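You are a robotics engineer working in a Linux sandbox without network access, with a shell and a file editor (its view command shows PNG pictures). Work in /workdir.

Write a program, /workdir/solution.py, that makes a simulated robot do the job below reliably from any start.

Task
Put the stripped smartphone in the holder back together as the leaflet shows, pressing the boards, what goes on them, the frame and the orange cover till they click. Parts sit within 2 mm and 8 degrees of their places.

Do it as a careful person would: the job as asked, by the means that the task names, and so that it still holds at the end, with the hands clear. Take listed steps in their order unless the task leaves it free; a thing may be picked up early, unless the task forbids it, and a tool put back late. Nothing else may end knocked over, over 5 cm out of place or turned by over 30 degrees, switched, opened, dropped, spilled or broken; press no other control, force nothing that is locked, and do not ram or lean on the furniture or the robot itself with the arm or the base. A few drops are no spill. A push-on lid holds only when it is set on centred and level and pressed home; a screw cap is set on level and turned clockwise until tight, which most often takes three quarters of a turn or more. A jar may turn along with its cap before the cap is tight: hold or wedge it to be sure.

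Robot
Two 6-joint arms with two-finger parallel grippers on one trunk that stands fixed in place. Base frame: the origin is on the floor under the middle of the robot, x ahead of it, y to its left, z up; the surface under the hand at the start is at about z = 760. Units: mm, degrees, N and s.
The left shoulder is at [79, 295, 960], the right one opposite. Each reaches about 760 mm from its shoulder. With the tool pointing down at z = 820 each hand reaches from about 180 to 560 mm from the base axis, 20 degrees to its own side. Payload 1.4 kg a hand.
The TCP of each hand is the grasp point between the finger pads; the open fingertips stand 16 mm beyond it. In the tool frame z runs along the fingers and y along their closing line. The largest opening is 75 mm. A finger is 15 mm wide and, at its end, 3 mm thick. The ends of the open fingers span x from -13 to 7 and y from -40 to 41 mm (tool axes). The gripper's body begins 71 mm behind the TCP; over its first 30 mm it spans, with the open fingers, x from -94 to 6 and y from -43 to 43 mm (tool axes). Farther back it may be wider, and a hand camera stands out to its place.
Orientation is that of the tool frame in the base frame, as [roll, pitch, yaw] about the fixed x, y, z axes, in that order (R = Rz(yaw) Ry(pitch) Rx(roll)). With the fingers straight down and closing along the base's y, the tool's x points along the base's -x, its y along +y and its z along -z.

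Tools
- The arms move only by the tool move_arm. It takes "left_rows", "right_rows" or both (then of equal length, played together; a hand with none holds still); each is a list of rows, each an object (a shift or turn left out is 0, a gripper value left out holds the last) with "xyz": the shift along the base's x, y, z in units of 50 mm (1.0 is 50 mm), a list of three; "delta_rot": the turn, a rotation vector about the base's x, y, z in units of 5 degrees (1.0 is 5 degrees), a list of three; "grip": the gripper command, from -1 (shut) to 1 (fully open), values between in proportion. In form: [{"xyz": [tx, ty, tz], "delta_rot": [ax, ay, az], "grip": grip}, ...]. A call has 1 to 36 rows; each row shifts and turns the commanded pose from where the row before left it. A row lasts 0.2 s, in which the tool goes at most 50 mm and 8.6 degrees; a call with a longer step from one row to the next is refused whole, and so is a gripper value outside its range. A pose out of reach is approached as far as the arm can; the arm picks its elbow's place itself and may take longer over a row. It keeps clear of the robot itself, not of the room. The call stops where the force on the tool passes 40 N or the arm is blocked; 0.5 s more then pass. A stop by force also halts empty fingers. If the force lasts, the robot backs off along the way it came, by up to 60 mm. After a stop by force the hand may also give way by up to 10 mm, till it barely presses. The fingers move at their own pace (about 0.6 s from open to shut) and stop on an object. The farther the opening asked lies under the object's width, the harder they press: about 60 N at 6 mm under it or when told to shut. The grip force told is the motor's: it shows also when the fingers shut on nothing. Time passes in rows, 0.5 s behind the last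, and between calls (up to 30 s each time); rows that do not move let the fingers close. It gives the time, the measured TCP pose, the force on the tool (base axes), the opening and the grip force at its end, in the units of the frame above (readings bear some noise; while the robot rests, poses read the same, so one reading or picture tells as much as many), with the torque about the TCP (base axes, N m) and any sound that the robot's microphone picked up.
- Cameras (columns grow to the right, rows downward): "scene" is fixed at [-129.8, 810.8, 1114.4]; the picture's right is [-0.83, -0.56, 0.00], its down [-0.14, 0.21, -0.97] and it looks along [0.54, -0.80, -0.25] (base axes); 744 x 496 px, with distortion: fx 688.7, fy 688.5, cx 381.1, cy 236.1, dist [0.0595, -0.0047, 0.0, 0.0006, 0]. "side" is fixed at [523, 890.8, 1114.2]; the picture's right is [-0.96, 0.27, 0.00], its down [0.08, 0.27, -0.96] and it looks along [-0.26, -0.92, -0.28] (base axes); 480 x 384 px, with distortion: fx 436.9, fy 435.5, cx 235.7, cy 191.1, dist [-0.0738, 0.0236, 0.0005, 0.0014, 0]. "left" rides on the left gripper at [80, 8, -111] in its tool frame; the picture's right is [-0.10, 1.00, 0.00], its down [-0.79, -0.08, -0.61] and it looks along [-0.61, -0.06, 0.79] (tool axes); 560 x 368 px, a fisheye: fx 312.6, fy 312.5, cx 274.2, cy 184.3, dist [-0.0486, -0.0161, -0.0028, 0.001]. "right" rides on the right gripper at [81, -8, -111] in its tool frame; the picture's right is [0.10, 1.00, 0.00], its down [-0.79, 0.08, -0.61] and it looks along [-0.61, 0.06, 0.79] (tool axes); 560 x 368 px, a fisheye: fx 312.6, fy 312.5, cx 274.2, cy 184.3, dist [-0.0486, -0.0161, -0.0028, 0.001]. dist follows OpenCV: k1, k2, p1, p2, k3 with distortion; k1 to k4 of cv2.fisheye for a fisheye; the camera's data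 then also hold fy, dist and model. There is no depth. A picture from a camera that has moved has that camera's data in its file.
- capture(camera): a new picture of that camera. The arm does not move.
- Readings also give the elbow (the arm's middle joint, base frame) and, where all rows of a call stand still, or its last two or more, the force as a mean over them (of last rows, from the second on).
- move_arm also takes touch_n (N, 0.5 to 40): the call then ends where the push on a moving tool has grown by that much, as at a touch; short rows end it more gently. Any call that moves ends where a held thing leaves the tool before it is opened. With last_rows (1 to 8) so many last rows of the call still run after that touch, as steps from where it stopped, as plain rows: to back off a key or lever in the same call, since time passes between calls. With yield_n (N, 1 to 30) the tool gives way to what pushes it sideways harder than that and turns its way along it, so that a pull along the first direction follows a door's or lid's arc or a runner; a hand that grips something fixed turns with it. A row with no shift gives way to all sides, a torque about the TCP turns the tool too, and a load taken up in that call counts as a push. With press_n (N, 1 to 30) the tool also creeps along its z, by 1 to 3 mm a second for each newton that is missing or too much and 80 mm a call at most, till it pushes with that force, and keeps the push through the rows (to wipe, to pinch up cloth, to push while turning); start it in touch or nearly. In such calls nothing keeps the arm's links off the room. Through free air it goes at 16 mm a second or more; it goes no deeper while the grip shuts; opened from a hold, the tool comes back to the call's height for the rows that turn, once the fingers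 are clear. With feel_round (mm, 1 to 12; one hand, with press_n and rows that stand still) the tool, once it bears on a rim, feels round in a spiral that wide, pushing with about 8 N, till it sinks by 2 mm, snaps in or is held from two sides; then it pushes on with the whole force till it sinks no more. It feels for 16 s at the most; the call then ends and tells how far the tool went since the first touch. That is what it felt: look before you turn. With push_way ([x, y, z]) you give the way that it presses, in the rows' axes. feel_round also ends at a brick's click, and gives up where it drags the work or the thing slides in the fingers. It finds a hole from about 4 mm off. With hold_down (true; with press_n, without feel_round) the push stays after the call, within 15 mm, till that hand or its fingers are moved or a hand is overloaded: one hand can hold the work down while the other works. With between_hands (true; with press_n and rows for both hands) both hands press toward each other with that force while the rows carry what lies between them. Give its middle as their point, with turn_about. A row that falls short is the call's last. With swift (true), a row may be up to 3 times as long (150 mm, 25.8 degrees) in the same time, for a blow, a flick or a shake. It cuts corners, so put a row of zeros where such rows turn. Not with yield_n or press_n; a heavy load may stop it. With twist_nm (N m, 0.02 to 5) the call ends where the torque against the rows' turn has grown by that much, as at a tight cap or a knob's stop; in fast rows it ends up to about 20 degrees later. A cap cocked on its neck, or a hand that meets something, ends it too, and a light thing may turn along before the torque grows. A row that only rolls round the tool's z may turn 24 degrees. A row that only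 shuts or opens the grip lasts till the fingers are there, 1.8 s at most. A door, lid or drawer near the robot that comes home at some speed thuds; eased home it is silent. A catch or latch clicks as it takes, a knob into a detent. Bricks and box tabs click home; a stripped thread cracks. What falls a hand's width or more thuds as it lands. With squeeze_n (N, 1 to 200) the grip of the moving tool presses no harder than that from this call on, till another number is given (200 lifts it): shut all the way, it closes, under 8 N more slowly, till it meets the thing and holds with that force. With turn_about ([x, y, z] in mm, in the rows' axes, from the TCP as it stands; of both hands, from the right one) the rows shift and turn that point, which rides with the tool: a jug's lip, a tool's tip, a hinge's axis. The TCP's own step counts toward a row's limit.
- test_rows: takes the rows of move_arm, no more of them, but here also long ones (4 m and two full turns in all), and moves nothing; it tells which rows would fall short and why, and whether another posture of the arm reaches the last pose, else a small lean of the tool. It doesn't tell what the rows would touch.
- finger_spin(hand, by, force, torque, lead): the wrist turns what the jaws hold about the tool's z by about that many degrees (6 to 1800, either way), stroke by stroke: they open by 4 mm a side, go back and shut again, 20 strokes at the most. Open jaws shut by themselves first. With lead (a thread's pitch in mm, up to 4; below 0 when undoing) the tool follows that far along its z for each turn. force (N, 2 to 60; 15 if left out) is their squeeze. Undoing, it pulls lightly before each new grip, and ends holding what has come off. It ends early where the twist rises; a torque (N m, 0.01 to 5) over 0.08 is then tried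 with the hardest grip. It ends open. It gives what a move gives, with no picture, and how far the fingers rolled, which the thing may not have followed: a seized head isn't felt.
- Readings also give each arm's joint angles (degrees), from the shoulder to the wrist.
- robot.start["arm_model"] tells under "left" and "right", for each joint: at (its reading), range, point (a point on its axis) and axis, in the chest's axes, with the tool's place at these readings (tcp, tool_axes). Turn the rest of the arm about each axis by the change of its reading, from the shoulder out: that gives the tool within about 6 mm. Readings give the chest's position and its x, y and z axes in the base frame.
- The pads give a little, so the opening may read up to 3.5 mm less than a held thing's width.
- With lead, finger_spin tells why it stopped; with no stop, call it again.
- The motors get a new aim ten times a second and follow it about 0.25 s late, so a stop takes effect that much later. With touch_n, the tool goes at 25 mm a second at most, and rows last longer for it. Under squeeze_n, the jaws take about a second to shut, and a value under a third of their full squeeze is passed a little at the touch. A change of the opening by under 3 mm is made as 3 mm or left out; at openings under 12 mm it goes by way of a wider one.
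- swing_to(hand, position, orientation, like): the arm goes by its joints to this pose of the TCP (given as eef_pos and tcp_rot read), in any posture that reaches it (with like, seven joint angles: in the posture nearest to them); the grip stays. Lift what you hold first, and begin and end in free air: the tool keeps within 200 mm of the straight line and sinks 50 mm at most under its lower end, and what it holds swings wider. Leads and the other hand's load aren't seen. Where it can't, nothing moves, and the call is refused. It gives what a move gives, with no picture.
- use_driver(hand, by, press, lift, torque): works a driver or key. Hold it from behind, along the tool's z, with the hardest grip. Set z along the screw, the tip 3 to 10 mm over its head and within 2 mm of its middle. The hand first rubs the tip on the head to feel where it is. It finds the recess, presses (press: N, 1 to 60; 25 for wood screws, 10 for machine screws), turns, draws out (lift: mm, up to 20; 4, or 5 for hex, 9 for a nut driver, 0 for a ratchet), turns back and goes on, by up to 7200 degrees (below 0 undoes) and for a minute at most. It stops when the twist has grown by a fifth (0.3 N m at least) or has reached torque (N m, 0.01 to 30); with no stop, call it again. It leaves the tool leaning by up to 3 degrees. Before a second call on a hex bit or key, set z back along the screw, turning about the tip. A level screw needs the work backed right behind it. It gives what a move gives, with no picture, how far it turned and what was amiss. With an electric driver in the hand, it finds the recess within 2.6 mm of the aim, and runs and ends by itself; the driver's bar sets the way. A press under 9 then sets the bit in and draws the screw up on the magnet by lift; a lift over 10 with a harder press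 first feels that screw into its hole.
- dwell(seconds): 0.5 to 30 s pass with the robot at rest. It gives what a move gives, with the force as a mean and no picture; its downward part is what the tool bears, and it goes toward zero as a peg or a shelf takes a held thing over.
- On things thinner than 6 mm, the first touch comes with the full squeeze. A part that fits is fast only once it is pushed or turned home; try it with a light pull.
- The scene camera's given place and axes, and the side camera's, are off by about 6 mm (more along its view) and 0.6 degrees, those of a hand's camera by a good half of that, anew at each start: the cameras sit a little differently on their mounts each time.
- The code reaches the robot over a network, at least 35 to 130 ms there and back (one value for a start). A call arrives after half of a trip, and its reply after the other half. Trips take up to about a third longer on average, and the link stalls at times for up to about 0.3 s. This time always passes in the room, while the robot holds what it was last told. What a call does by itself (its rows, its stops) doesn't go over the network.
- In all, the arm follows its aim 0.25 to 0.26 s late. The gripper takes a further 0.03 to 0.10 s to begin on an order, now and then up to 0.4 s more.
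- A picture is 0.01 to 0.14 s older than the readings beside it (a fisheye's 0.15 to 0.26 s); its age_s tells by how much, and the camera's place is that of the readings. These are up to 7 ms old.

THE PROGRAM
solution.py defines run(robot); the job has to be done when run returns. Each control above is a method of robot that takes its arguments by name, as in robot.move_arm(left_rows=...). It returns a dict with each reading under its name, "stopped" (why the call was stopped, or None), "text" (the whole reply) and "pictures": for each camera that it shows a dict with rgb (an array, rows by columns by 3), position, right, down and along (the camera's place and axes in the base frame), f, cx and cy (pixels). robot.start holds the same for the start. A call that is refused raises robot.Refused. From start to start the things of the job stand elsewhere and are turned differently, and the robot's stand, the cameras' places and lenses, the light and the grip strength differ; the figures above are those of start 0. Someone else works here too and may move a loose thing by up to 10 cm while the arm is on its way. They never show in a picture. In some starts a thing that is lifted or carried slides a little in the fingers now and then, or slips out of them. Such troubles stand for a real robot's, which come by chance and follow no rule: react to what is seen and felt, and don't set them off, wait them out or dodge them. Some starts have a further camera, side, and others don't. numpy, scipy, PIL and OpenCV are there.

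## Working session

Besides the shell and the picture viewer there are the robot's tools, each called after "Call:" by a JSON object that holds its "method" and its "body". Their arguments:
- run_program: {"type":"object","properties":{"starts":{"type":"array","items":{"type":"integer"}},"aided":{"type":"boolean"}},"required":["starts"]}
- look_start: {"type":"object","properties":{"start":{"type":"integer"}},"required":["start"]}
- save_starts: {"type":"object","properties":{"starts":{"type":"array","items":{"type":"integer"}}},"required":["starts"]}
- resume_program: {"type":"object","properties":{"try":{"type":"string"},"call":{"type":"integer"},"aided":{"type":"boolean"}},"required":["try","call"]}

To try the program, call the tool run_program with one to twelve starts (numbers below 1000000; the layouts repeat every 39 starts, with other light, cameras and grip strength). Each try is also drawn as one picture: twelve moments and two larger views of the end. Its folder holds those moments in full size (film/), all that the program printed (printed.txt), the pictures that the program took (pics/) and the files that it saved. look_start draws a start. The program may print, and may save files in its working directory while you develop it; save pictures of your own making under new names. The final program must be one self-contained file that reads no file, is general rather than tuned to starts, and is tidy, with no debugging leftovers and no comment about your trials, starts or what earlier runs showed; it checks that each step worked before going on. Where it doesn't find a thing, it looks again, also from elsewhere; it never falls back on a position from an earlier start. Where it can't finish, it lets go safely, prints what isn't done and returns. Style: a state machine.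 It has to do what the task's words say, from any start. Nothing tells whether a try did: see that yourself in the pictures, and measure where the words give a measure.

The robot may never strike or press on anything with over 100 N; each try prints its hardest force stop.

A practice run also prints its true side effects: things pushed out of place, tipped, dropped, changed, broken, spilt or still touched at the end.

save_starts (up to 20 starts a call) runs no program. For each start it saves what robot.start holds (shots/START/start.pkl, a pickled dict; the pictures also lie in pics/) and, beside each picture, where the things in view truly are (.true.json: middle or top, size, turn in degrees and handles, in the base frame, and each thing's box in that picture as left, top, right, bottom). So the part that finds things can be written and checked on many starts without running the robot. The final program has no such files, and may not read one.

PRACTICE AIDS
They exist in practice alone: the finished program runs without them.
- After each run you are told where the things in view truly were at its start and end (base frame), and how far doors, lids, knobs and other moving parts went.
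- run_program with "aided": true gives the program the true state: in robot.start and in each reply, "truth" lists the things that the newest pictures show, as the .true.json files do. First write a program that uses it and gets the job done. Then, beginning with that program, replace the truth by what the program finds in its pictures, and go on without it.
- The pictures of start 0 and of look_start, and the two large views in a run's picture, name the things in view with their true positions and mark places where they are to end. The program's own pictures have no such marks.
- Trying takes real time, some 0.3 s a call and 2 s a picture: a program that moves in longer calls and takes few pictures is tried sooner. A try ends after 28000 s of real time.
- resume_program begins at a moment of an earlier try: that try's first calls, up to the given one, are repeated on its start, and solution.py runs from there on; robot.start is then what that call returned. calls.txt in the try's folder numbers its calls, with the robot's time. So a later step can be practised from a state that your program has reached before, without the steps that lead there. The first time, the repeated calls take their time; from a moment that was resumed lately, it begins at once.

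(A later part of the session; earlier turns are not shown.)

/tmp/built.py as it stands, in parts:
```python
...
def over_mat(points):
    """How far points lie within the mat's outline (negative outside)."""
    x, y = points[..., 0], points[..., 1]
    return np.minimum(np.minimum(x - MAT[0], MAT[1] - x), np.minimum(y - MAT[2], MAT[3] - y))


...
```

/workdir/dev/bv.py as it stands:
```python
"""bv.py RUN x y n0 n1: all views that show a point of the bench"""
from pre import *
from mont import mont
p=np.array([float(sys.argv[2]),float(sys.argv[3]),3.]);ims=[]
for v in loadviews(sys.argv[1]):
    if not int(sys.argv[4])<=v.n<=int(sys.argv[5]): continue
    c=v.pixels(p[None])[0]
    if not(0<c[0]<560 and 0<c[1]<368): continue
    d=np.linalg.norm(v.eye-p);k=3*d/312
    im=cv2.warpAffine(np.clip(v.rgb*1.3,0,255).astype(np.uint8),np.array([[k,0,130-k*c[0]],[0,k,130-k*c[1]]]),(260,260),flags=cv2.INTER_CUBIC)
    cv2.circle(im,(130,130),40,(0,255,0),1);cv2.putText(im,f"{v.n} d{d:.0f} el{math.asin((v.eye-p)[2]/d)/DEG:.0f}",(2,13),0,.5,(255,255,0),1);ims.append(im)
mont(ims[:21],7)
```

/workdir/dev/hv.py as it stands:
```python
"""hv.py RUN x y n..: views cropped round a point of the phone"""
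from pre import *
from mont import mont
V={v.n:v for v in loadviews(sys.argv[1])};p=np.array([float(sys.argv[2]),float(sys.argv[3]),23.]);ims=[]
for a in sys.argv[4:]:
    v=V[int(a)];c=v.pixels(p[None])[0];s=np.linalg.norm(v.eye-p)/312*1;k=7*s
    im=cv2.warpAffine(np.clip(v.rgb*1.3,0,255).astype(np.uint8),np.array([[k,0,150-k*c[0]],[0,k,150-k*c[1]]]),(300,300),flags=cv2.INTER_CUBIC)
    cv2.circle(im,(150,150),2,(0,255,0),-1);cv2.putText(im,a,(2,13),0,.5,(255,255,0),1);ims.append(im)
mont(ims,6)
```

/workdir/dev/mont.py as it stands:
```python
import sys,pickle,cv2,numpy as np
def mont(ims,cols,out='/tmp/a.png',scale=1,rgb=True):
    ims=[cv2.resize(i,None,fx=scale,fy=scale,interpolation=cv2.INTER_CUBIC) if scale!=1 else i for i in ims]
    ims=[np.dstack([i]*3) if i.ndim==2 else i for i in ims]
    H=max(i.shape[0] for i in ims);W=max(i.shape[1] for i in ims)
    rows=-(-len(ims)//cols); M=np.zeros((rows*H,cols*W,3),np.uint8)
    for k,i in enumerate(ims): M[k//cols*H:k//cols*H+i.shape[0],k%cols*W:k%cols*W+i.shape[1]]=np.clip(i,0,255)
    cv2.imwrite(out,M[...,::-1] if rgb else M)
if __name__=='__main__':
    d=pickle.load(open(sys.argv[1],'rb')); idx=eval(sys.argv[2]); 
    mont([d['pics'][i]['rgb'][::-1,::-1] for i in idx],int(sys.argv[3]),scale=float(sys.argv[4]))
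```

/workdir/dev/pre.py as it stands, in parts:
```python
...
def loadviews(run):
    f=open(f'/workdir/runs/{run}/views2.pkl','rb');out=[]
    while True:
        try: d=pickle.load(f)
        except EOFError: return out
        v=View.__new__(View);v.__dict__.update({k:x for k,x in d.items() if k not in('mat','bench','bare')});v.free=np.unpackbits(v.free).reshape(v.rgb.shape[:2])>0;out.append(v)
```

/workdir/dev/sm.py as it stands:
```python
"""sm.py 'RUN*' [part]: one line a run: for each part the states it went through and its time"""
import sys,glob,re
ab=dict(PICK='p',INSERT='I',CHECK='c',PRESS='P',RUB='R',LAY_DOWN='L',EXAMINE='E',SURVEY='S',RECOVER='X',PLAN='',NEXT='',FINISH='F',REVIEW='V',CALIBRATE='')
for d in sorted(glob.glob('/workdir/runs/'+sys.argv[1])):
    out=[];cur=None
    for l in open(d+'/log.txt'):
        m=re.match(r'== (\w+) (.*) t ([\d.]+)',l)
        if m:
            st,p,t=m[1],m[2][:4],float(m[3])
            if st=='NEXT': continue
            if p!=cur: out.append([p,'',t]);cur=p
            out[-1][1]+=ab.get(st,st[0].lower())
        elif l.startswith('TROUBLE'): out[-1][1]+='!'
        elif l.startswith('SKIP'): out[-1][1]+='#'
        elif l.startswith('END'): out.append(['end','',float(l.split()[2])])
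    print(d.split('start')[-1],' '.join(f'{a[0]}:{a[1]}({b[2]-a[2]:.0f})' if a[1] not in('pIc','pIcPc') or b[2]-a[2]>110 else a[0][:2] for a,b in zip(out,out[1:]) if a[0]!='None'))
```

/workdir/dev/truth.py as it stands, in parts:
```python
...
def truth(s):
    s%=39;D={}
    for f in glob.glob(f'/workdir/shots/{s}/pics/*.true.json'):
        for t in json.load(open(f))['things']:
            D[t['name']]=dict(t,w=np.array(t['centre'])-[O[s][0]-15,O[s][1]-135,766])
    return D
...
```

```bash
cd /workdir/dev; python sm.py '038*' | cut -c1-260; ./pl 038_start330 vibration 3000 | fold -w 220 | head -30
```

```text
323 head:pLpIc(144) se ea vi char:apIc(76) lo si sh wide:EpLEpLEpIc(180) main:ppIc(122) loud:pILpIc(196) ba link:apIcPc(68) co mi rear:pLpIc(108)
324 head:pLpIc(141) self:EpIc(77) earp:pLpIcRc(113) vibr:pEpXEpXEpLpIc(243) char:apIc(65) lo si sh wide:EpLpIc(125) main:EpIc(73) lo batt:pIc(118) link:apIcPcPcRcPcRcPcpIcPc(229) co mi rear:EpLpIc(120)
325 head:EpIc(147) se earp:pIcpIc(200) vi char:apIc(74) lo sim :pEpIcPc(100) sh wide:EpIc(68) ma lo ba link:apIcPc(68) co mid :pILpIc(217) rear:pLpIc(102)
326 he self:ESESEpSEpLpIc(407) ea vi char:apIc(73) lo si sh wide:EpIc(77) ma loud:ppIc(79) ba link:apIcPc(74) co mid :pIc(158) re
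327 head:EpIc(115) se ea vibr:EpXEpXEpXEpLEpLEpL!XESESERc#(543) char:apIc(97) lo si sh wi main:EpIc(73) lo ba link:apXESpXESEEEE#(284) co mid :pXESpI!XcPcVcPcV(280) rear:pLpIc(142)
328 he se ea vi char:apIc(66) lo si sh wi ma lo ba link:apIcPc(72) co mid :pLpIc(138) re
329 he se ea vi char:apIc(133) lo si sh wide:EpIc(83) ma loud:EpIc(71) ba link:a(6) earp:cpLpIc(98) link:apIcPc(68) co mid :pIc(137) rear:pLpIc(97)
330 he self:pIcRc(80) earp:EpIc(61) vibr:EpLEpSESEpLEpLEpIc(428) char:apIc(69) logi:pIc(120) sim :pIcPc(168) shie:pIcpXcppIcPc(272) wi ma lo ba link:a(26) vibr:cEScE#(124) link:pIcRcRcPc(105) co mi re
331 head:ppLpIc(224) se ea vibr:pI!XLpIc(190) char:apIc(86) lo si sh wide:EpIc(103) ma loud:pIc(116) batt:pLpIc(131) link:a(6) earp:cpXcRc(47) link:apLpIcPc(133) co mid :pIc(115) rear:pLpIc(120)
332 he self:EpIc(99) earp:pEEpIc(119) vibr:ppIc(94) char:apIc(70) lo si sh wi ma loud:EpLpIc(110) batt:ppIc(66) link:apIcPc(83) co mid :pIc(131) re
333 head:pLpEEpIc(182) self:ppILpIc(315) ea vibr:ppIc(65) char:apIc(61) lo si sh wi main:ppIc(72) lo ba link:aEpIcPc(94) co mi re
334 head:EpLEpLEpLEpLEpIc(392) se earp:pLpIc(105) vibr:EpIc(104) char:apIc(72) lo si sh wi main:EpIc(74) lo ba link:a(6) earp:cpLpIc(103) link:apIcPcPcRcPc(171) co mi rear:pLpIc(121)
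038_start330  =EXAMINE hold (right, 0, 90, -5) shut -1.25 out -7.06 3.0 =LAY_DOWN O 0-0 =EXAMINE hold (right, 0, 90, -9) missed -5.55 58.8 None =SURVEY =EXAMINE =SURVEY =EXAMINE hold (left, 0, 90, -9) shut -1.05 out 1.86
 3.0 =LAY_DOWN O 0-0 =EXAMINE hold (left, 0, -90, 6) shut -1.25 out -1.08 3.0 =LAY_DOWN O 0-0 =EXAMINE hold (right, 0, -90, -3) shut -1.25 out 2.9 3.0 L [0.37 -1.09 -0.01] yaw -0.6 cornered [-1. -1.] [0.47 -0.68 -1.59] y
aw -0.6 level [-0.79 0.18 -1.02 1.34 0.11 0.14] O 0-0 S 0.88 [-0.61 0.25 0.01 -0. -0.01 0.] S -0.11 [-0.13 0.03 -0.03 -0.01 -0. -0.] S -0.14 [-0.1 0.18 -0. -0.02 -0.01 0.] S -0.13 [-0.1 0.18 -0. -0.02 -0.01 0.] S 0.02 [-
0.1 0.18 -0. -0.02 -0.01 0.] =EXAMINE =SURVEY S -0.00 [-0.3 -0.06 -0.02 -0. -0.01 -0.] S -0.20 [-0.11 0.2 0.01 -0. -0.01 0.] S -0.17 [-0.11 0.2 0.01 -0. -0.01 0.] S 0.08 [-51.81 -37.31 -6.08 -37.42 30.69 94.98] =EXAMINE
```

```bash
cd /workdir/dev; awk '/== PLAN vibration/{f=1} f{print} /SKIP vib/{exit}' /workdir/runs/038_start327/log.txt | grep -v -E "near share|found (rear|mid|batt|logic|charg|sim|shield|conn|loud|wide|main|link)|fits" | cut -c1-130 | head -70; grep "found link" /workdir/runs/038_start327/log.txt | head -3;  awk '/== PLAN link/{f=1} f{print} /SKIP link/{exit}' /workdir/runs/038_start327/log.txt | grep -v -E "near share|found (rear|mid|batt|logic|charg|sim|shield|conn|loud|wide|main|vib)|fits" | cut -c1-130 | head -50
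```

```text
== PLAN vibration motor t 291.4 cpu 68
== EXAMINE vibration motor t 291.4 cpu 68
  examined vibration motor 0.39 -6.0 [-190.99 -178.81   -1.08   67.67  -71.75  -71.75]
== PLAN vibration motor t 302.6 cpu 70
  hold ('left', 0, 90, -9) 16.2 (0, 0) [-67.45 -40.     4.92  69.29 -69.29 -69.29]
== PICK vibration motor t 302.6 cpu 76
  spot 0.09 [ 0.99 -0.   -0.19 -0.   -4.02  0.  ]
  off the grasp 10 [3.75 0.07 3.45]
  off the grasp 10 [-2.44 -0.97  2.2 ]
  off the grasp 10 [-4.01 -3.66  1.67]
  at grasp 10 [ 4.08 -3.18 -1.67  0.34  0.93 -0.26] [65.14 55.83 67.73 56.73 88.44 75.62]
  missed -9.85 25.0 None
== RECOVER vibration motor t 370.4 cpu 79
  lift short 13.92 15
  lift short 12.72 15
== EXAMINE vibration motor t 375.9 cpu 79
  examined vibration motor 0.63 -6.0 [-210.32 -194.3    -1.08   65.99  -74.19  -74.19]
== PLAN vibration motor t 384.5 cpu 81
  hold ('right', 0, 90, -9) 14.2 (0, 0) [-67.45 -40.     4.92  69.29 -69.29 -69.29]
== PICK vibration motor t 384.5 cpu 85
  spot [] []
  (bench share 0.17 9.82 call 250 )
  at grasp 3 [-0.8   1.36 -0.59  0.25 -0.32 -0.4 ] [ 39.98  12.58 139.65  26.57  92.27  41.45]
  missed -9.85 42.5 None
== RECOVER vibration motor t 411.9 cpu 86
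== EXAMINE vibration motor t 414.2 cpu 87
  examined vibration motor 0.66 -6.0 [-214.55 -193.69   -1.08   70.84   66.81   66.81]
== PLAN vibration motor t 425.2 cpu 90
  hold ('right', 0, -90, 9) 14.2 (0, 0) [-67.79 -41.27   4.92  52.39 -90.74 -90.74]
== PICK vibration motor t 425.2 cpu 94
  spot -0.4 [ 7.98 -0.    8.28 -0.   22.66  0.  ]
  off the grasp 5 [-6.2  -1.54 -1.22]
  off the grasp 3 [-2.34 -1.26 -0.63]
  off the grasp 3 [-8.75 -4.26 -1.34]
  at grasp 3 [ 7.98 -4.52  1.35  0.7   1.95  0.33] [ 38.64  13.43 138.52  27.32  91.92  40.66]
  missed -9.85 8.0 None
== RECOVER vibration motor t 466.5 cpu 98
== EXAMINE vibration motor t 468.8 cpu 98
  examined vibration motor 0.59 -6.0 [-209.78 -193.49   -1.08   67.67  -71.75  -71.75]
== PLAN vibration motor t 479.6 cpu 101
  hold ('right', 0, 90, -10) 14.8 (0, 0) [-67.79 -41.27   4.92  52.39 -90.74 -90.74]
== PICK vibration motor t 479.6 cpu 106
  spot 0.56 [ 4.21 -0.   -0.31  0.   -2.68  0.  ]
  at grasp 5 [-0.92  1.47 -0.53 -0.84  0.06  2.67] [ 31.98  24.42 131.29  38.4   81.78  38.5 ]
  held share 0.24 like 0.18 [-0.05 -0.26  0.01 -0.01  0.03  0.  ]
  shut -1.15 out 0.8 3.0
== LAY_DOWN vibration motor t 506.2 cpu 108
  opened 15.75 0.0 [ 0.39  0.28 -0.09] {'snap': 0, 'pop': 0}
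== NEXT vibration motor t 521.8 cpu 108
== PLAN vibration motor t 521.8 cpu 108
== EXAMINE vibration motor t 521.8 cpu 108
  examined vibration motor 0.10 0.0 [-76.21 -39.58   4.92  80.93  46.73  46.73]
== PLAN vibration motor t 533.3 cpu 111
  hold ('left', 0, -90, 9) 14.2 (0, 0) [-67.79  21.27   4.92  80.93 -46.73 -46.73]
== PICK vibration motor t 533.3 cpu 115
  spot 0.22 [ 0.36  0.    0.43  0.   -2.68  0.  ]
  at grasp 8 [ 0.8  -0.07  0.38  0.1   0.09  1.34] [44.91 50.08 78.2  51.98 89.05 19.1 ]
  held share 0.73 like 0.29 [-0.22  0.24  0.01 -1.69  0.12  0.  ]
  shut -1.15 out -1.16 3.0
== LAY_DOWN vibration motor t 566.9 cpu 116
  opened 15.75 0.2 [-0.    0.49  0.09] {'snap': 0, 'pop': 0}
== NEXT vibration motor t 584.1 cpu 116
== PLAN vibration motor t 584.1 cpu 116
== EXAMINE vibration motor t 584.1 cpu 116
  examined vibration motor 0.19 0.0 [-74.18  20.08   4.92  64.24  76.62  76.62]
== PLAN vibration motor t 595.9 cpu 119
  hold ('left', 0, -90, 9) 14.2 (0, 0) [-67.79  21.27   4.92  80.93 -46.73 -46.73]
== PICK vibration motor t 595.9 cpu 124
  spot 0.28 [-0.33  0.    0.3  -0.    4.02 -0.  ]
  at grasp 2 [-0.29  0.45  0.04 -0.03  0.03  6.83] [ 33.58  37.84 100.89  41.71  89.09  61.57]
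  found link strip 0.69 0.0 [-178.     12.56    0.      0.      0.     43.34]
  found link strip 0.87 0.0 [-178.56   12.28    0.      0.      0.     44.68]
  found link strip 0.73 0.0 [-177.44   11.44    0.      0.      0.     43.34]
== PLAN link strip t 1453.1 cpu 241
  hold ('left', 0, -90, 0) -4.1 (0, 0) False
== PICK link strip t 1453.1 cpu 243
  spot 0.44 [-0.85  1.96  0.    0.    0.    0.99]
  at grasp 2 [-0.01 -0.64 -0.39 -0.24  0.04  0.18] [ 53.66  29.41 115.41  35.5   89.5   12.54]
  missed -7.0 28.7 None
== RECOVER link strip t 1469.4 cpu 243
== EXAMINE link strip t 1471.7 cpu 243
  not here [-180.15   13.5     2.77]
== NEXT link strip t 1482.4 cpu 246
== SURVEY link strip t 1482.4 cpu 246
  found link strip 0.53 0.0 [-180.28   11.02    0.      0.      0.     40.66]
== NEXT link strip t 1521.2 cpu 258
== PLAN link strip t 1521.2 cpu 258
  hold ('left', 0, -90, 0) -2.6 (0, 0) False
== PICK link strip t 1521.2 cpu 258
  spot 0.36 [ 0.23  0.91  0.    0.    0.   -0.5 ]
  at grasp 3 [ 0.78 -0.78  0.31 -0.17  0.58  0.01] [ 54.27  29.8  115.    36.02  89.35   8.87]
  missed -7.0 14.2 None
== RECOVER link strip t 1552.7 cpu 259
== EXAMINE link strip t 1554.9 cpu 259
  not here [-181.04   12.83    2.77]
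== NEXT link strip t 1572.9 cpu 262
== SURVEY link strip t 1572.9 cpu 262
  found link strip 0.24 -6.0 [ 97.64 277.94  -6.     0.     0.   161.34]
== NEXT link strip t 1608.7 cpu 282
== PLAN link strip t 1608.7 cpu 282
== EXAMINE link strip t 1608.7 cpu 282
  examined link strip 0.11 -6.0 [100.38 278.9   -6.     0.     0.    -3.99]
== PLAN link strip t 1646.8 cpu 287
== EXAMINE link strip t 1646.8 cpu 288
  examined link strip 0.15 -6.0 [ 99.68 276.8   -6.     0.     0.    -2.01]
== PLAN link strip t 1672.4 cpu 294
== EXAMINE link strip t 1672.4 cpu 295
  examined link strip 0.19 -6.0 [ 98.66 274.08  -6.     0.     0.    -4.66]
== PLAN link strip t 1698.5 cpu 300
== EXAMINE link strip t 1698.5 cpu 301
  examined link strip 0.14 -6.0 [ 98.94 275.06  -6.     0.     0.    -6.67]
== PLAN link strip t 1723.3 cpu 306
SKIP link strip
```

```bash
cd /workdir/dev; diff -r src src_038 && echo same; awk '/== PLAN link/{f=1} f{print} /SKIP link/{exit}' /workdir/runs/038_start327/log.txt | head -16 | cut -c1-130; python bv.py 038_start327 -178 12 0 27; python - <<'E'
from pre import *
print([(v.n,v.tag[0][0]) for v in loadviews('038_start327') if v.tag[1]=='link strip'][:40])
for L in range(39):
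    t=truth(L)['link strip']
    if t['tilt']>1.5 or over_mat(t['w'])<30: print(L,t['w'],t['tilt'],t.get('turn'))
E
```

```text
same
== PLAN link strip t 1453.1 cpu 241
  hold ('left', 0, -90, 0) -4.1 (0, 0) False
== PICK link strip t 1453.1 cpu 243
  spot 0.44 [-0.85  1.96  0.    0.    0.    0.99]
  near share 0.82 like 0.17 [-0.08  0.25 -0.   -0.   -0.   -0.04]
  near share 0.76 like 0.14 [-0.    0.18 -0.   -0.   -0.    0.02]
  at grasp 2 [-0.01 -0.64 -0.39 -0.24  0.04  0.18] [ 53.66  29.41 115.41  35.5   89.5   12.54]
  missed -7.0 28.7 None
== RECOVER link strip t 1469.4 cpu 243
== EXAMINE link strip t 1471.7 cpu 243
  not here [-180.15   13.5     2.77]
== NEXT link strip t 1482.4 cpu 246
== SURVEY link strip t 1482.4 cpu 246
  found rear cover 1.71 0.0 [ -30.4  -276.8     0.      0.      0.     96.68]
  found mid frame 1.40 0.0 [-58.   232.8    0.     0.     0.   -78.68]
  found connector clip 1.22 6.8 [-97.24 -75.06   6.8    0.     0.     1.34]
[(906, 'l'), (908, 'l'), (910, 'l'), (913, 'l'), (916, 'l'), (921, 'l'), (923, 'l'), (925, 'l'), (950, 'r'), (950, 'r'), (950, 'r'), (950, 'r'), (950, 'r'), (950, 'r'), (950, 'r'), (950, 'r'), (950, 'r'), (950, 'r'), (950, 'r'), (950, 'r'), (953, 'l'), (957, 'l'), (961, 'l'), (966, 'l'), (968, 'l'), (971, 'l'), (996, 'r'), (996, 'r'), (996, 'r'), (996, 'r'), (996, 'r'), (996, 'r'), (996, 'r'), (996, 'r'), (996, 'r'), (996, 'r'), (996, 'r'), (996, 'r'), (999, 'l'), (1001, 'l')]
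0 [-168.  184.    3.] 0 None
4 [ -21. -344.   -3.] 0 None
8 [-193.  -45.    0.] 5 None
12 [-185. -193.    0.] 5 None
13 [-155.   -7.    4.] 32 None
14 [-172.   -6.    3.] 0 None
15 [-178.   12.    0.] 5 None
20 [-181.  -25.    0.] 5 None
21 [  78. -259.    0.] 5 None
27 [-178.  -20.    0.] 8 None
30 [-164.  219.    0.] 5 None
32 [-192. -103.    0.] 5 None
33 [-199. -136.   -3.] 0 None
35 [-168.  -25.    0.] 5 None
```

View /tmp/a.png

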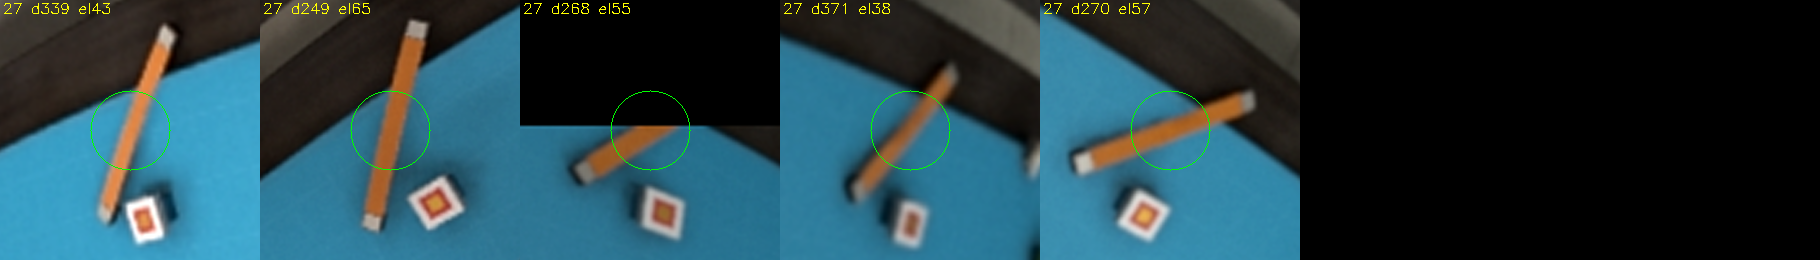

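```bash
cd /workdir/dev; awk '/== PLAN vibration/{f=1} f{print} /SKIP vib/{exit}' /workdir/runs/038_start327/log.txt | grep -v -E "near share|found (rear|mid|batt|logic|charg|sim|shield|conn|loud|wide|main|link)|fits" | cut -c1-130 | sed -n 71,110p; grep -A22 "== AUDIT link" /workdir/runs/038_start330/log.txt | cut -c1-130 | head -30; python hv.py 038_start330 17.5 -55.5 $(python - <<'E'
from pre import *
V=[v for v in loadviews('038_start330') if v.target is not None and np.linalg.norm(v.target[:2]-[17.5,-55.5])<3]
print(*[v.n for v in V][-12:])
E
)
```

```text
  held share 0.46 like 0.40 [-0.01 -2.42 -0.03 -0.65 -0.13  0.  ]
  shut -0.55 out 0.0 3.0
== LAY_DOWN vibration motor t 617.5 cpu 125
TROUBLE the part slipped out of the fingers stopped in row 12 (left hand): the held thing left the tool; the commanded pose is now
== RECOVER vibration motor t 621.0 cpu 125
== EXAMINE vibration motor t 621.0 cpu 125
  not here [-86.45  47.76   0.  ]
== NEXT vibration motor t 636.3 cpu 128
== SURVEY vibration motor t 636.3 cpu 128
  found vibration motor -0.31 0.0 [ -7.1  -88.55   0.     0.     0.   -13.4 ]
== NEXT vibration motor t 674.6 cpu 154
== PLAN vibration motor t 674.6 cpu 154
== EXAMINE vibration motor t 674.6 cpu 154
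  examined main camera -0.31 0.0 [ -5.12 -87.56   0.     0.     0.    13.4 ]
  not here [ -7.1  -88.55   2.55]
== NEXT vibration motor t 714.1 cpu 156
== SURVEY vibration motor t 714.1 cpu 156
  found vibration motor -0.32 0.0 [ 44.78  -9.22   0.     0.     0.   -13.4 ]
== NEXT vibration motor t 747.6 cpu 184
== PLAN vibration motor t 747.6 cpu 184
== EXAMINE vibration motor t 747.6 cpu 184
  examined vibration motor -0.34 0.0 [37.55 -5.94  0.    0.    0.    6.7 ]
== PLAN vibration motor t 789.5 cpu 186
== RUB vibration motor t 789.5 cpu 193
  rubbed [-0.42 -1.  ] [-1.57 -1.68 -0.93]
  rubbed [-0.42 -1.  ] [-1.91 -2.2  -1.13]
  rubbed [-0.42 -1.  ] [-1.91 -3.03 -0.92]
== CHECK vibration motor t 809.1 cpu 194
  sight vibration motor score -0.37 [-0.46  0.55 -0.02 -0.   -0.   -0.  ]
  sight vibration motor score -0.43 [-0.28  0.19 -0.03 -0.    0.    0.  ]
  sight vibration motor score -0.27 [19.75 13.57  2.25  2.88 -0.91 -0.  ]
  sight vibration motor score -0.03 [ 16.9  -38.12  -3.89 -28.05  29.89  77.45]
SKIP vibration motor
== AUDIT link strip t 1645.8 cpu 205
  fits [0.51 0.54 0.5  0.32 0.51] [ 0.26  0.02  0.08  1.67 -1.   -3.08]
  sight headphone module score 0.54 [ 0.18 -0.14  0.01  0.02  0.   -1.38]
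  fits [0.95 0.95 0.51 0.73 0.82] [ 0.39  0.13  0.16 -0.47 -2.49  2.42]
  sight selfie camera score 0.95 [ 0.15  0.13  0.01 -0.   -0.    1.05]
  fits [1.11 1.11 1.11 0.61 1.11] [ 0.17 -0.15  0.18  0.45  0.78 -0.81]
  sight earpiece score 1.11 [ 0.3  -0.15  0.02  0.01  0.   -0.63]
  fits [-0.23 -0.31 -0.37 -0.24 -0.28] [-0.3   0.16  0.43  0.44 -2.26 -0.  ]
  sight vibration motor score -0.23 [ 0.08  0.13  0.02 -0.   -0.    0.  ]
  fits [-0.17 -0.27 -0.27 -0.3  -0.17] [-0.01  0.2   0.12 -0.82 -0.93  0.  ]
  sight vibration motor score -0.17 [ 0.04  0.19  0.03 -0.01 -0.    0.  ]
  fits [-0.17 -0.13 -0.14 -0.17 -0.17] [19.97 18.45  0.69 -0.49 -4.6  -0.03]
  sight vibration motor score -0.13 [ 0.04  0.19  0.03 -0.01 -0.    0.  ]
  fits [-0.17 -0.14 -0.14 -0.14 -0.03 -0.12 -0.02 -0.   -0.12 -0.1  -0.11 -0.07 -0.02  0.   -0.09 -0.1  -0.11 -0.08 -0.04  0.   -0
  sight vibration motor score 0.01 [ 0.04  0.19  0.03 -0.01 -0.    0.  ]
== CHECK vibration motor t 1671.4 cpu 213
  fits [-0.11 -0.14 -0.18 -0.2  -0.11] [-0.13  0.03 -0.03 -0.01 -0.   -0.  ]
  sight vibration motor score -0.11 [-0.13  0.03 -0.03 -0.01 -0.   -0.  ]
  fits [-0.14 -0.21 -0.28 -0.22 -0.15] [-0.06  0.05 -0.04 -1.31 -0.76 -0.  ]
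  sight vibration motor score -0.14 [-0.1   0.18 -0.   -0.02 -0.01  0.  ]
  fits [-0.14 -0.13 -0.14 -0.18 -0.15] [15.91 -0.63 -0.12 -2.97 15.34  0.08]
  sight vibration motor score -0.13 [-0.1   0.18 -0.   -0.02 -0.01  0.  ]
  fits [-0.14 -0.14 -0.16 -0.11  0.02 -0.11 -0.05 -0.09 -0.15 -0.19 -0.01 -0.03 -0.05 -0.09 -0.15 -0.17  0.01 -0.11  0.01  0.   -0
```

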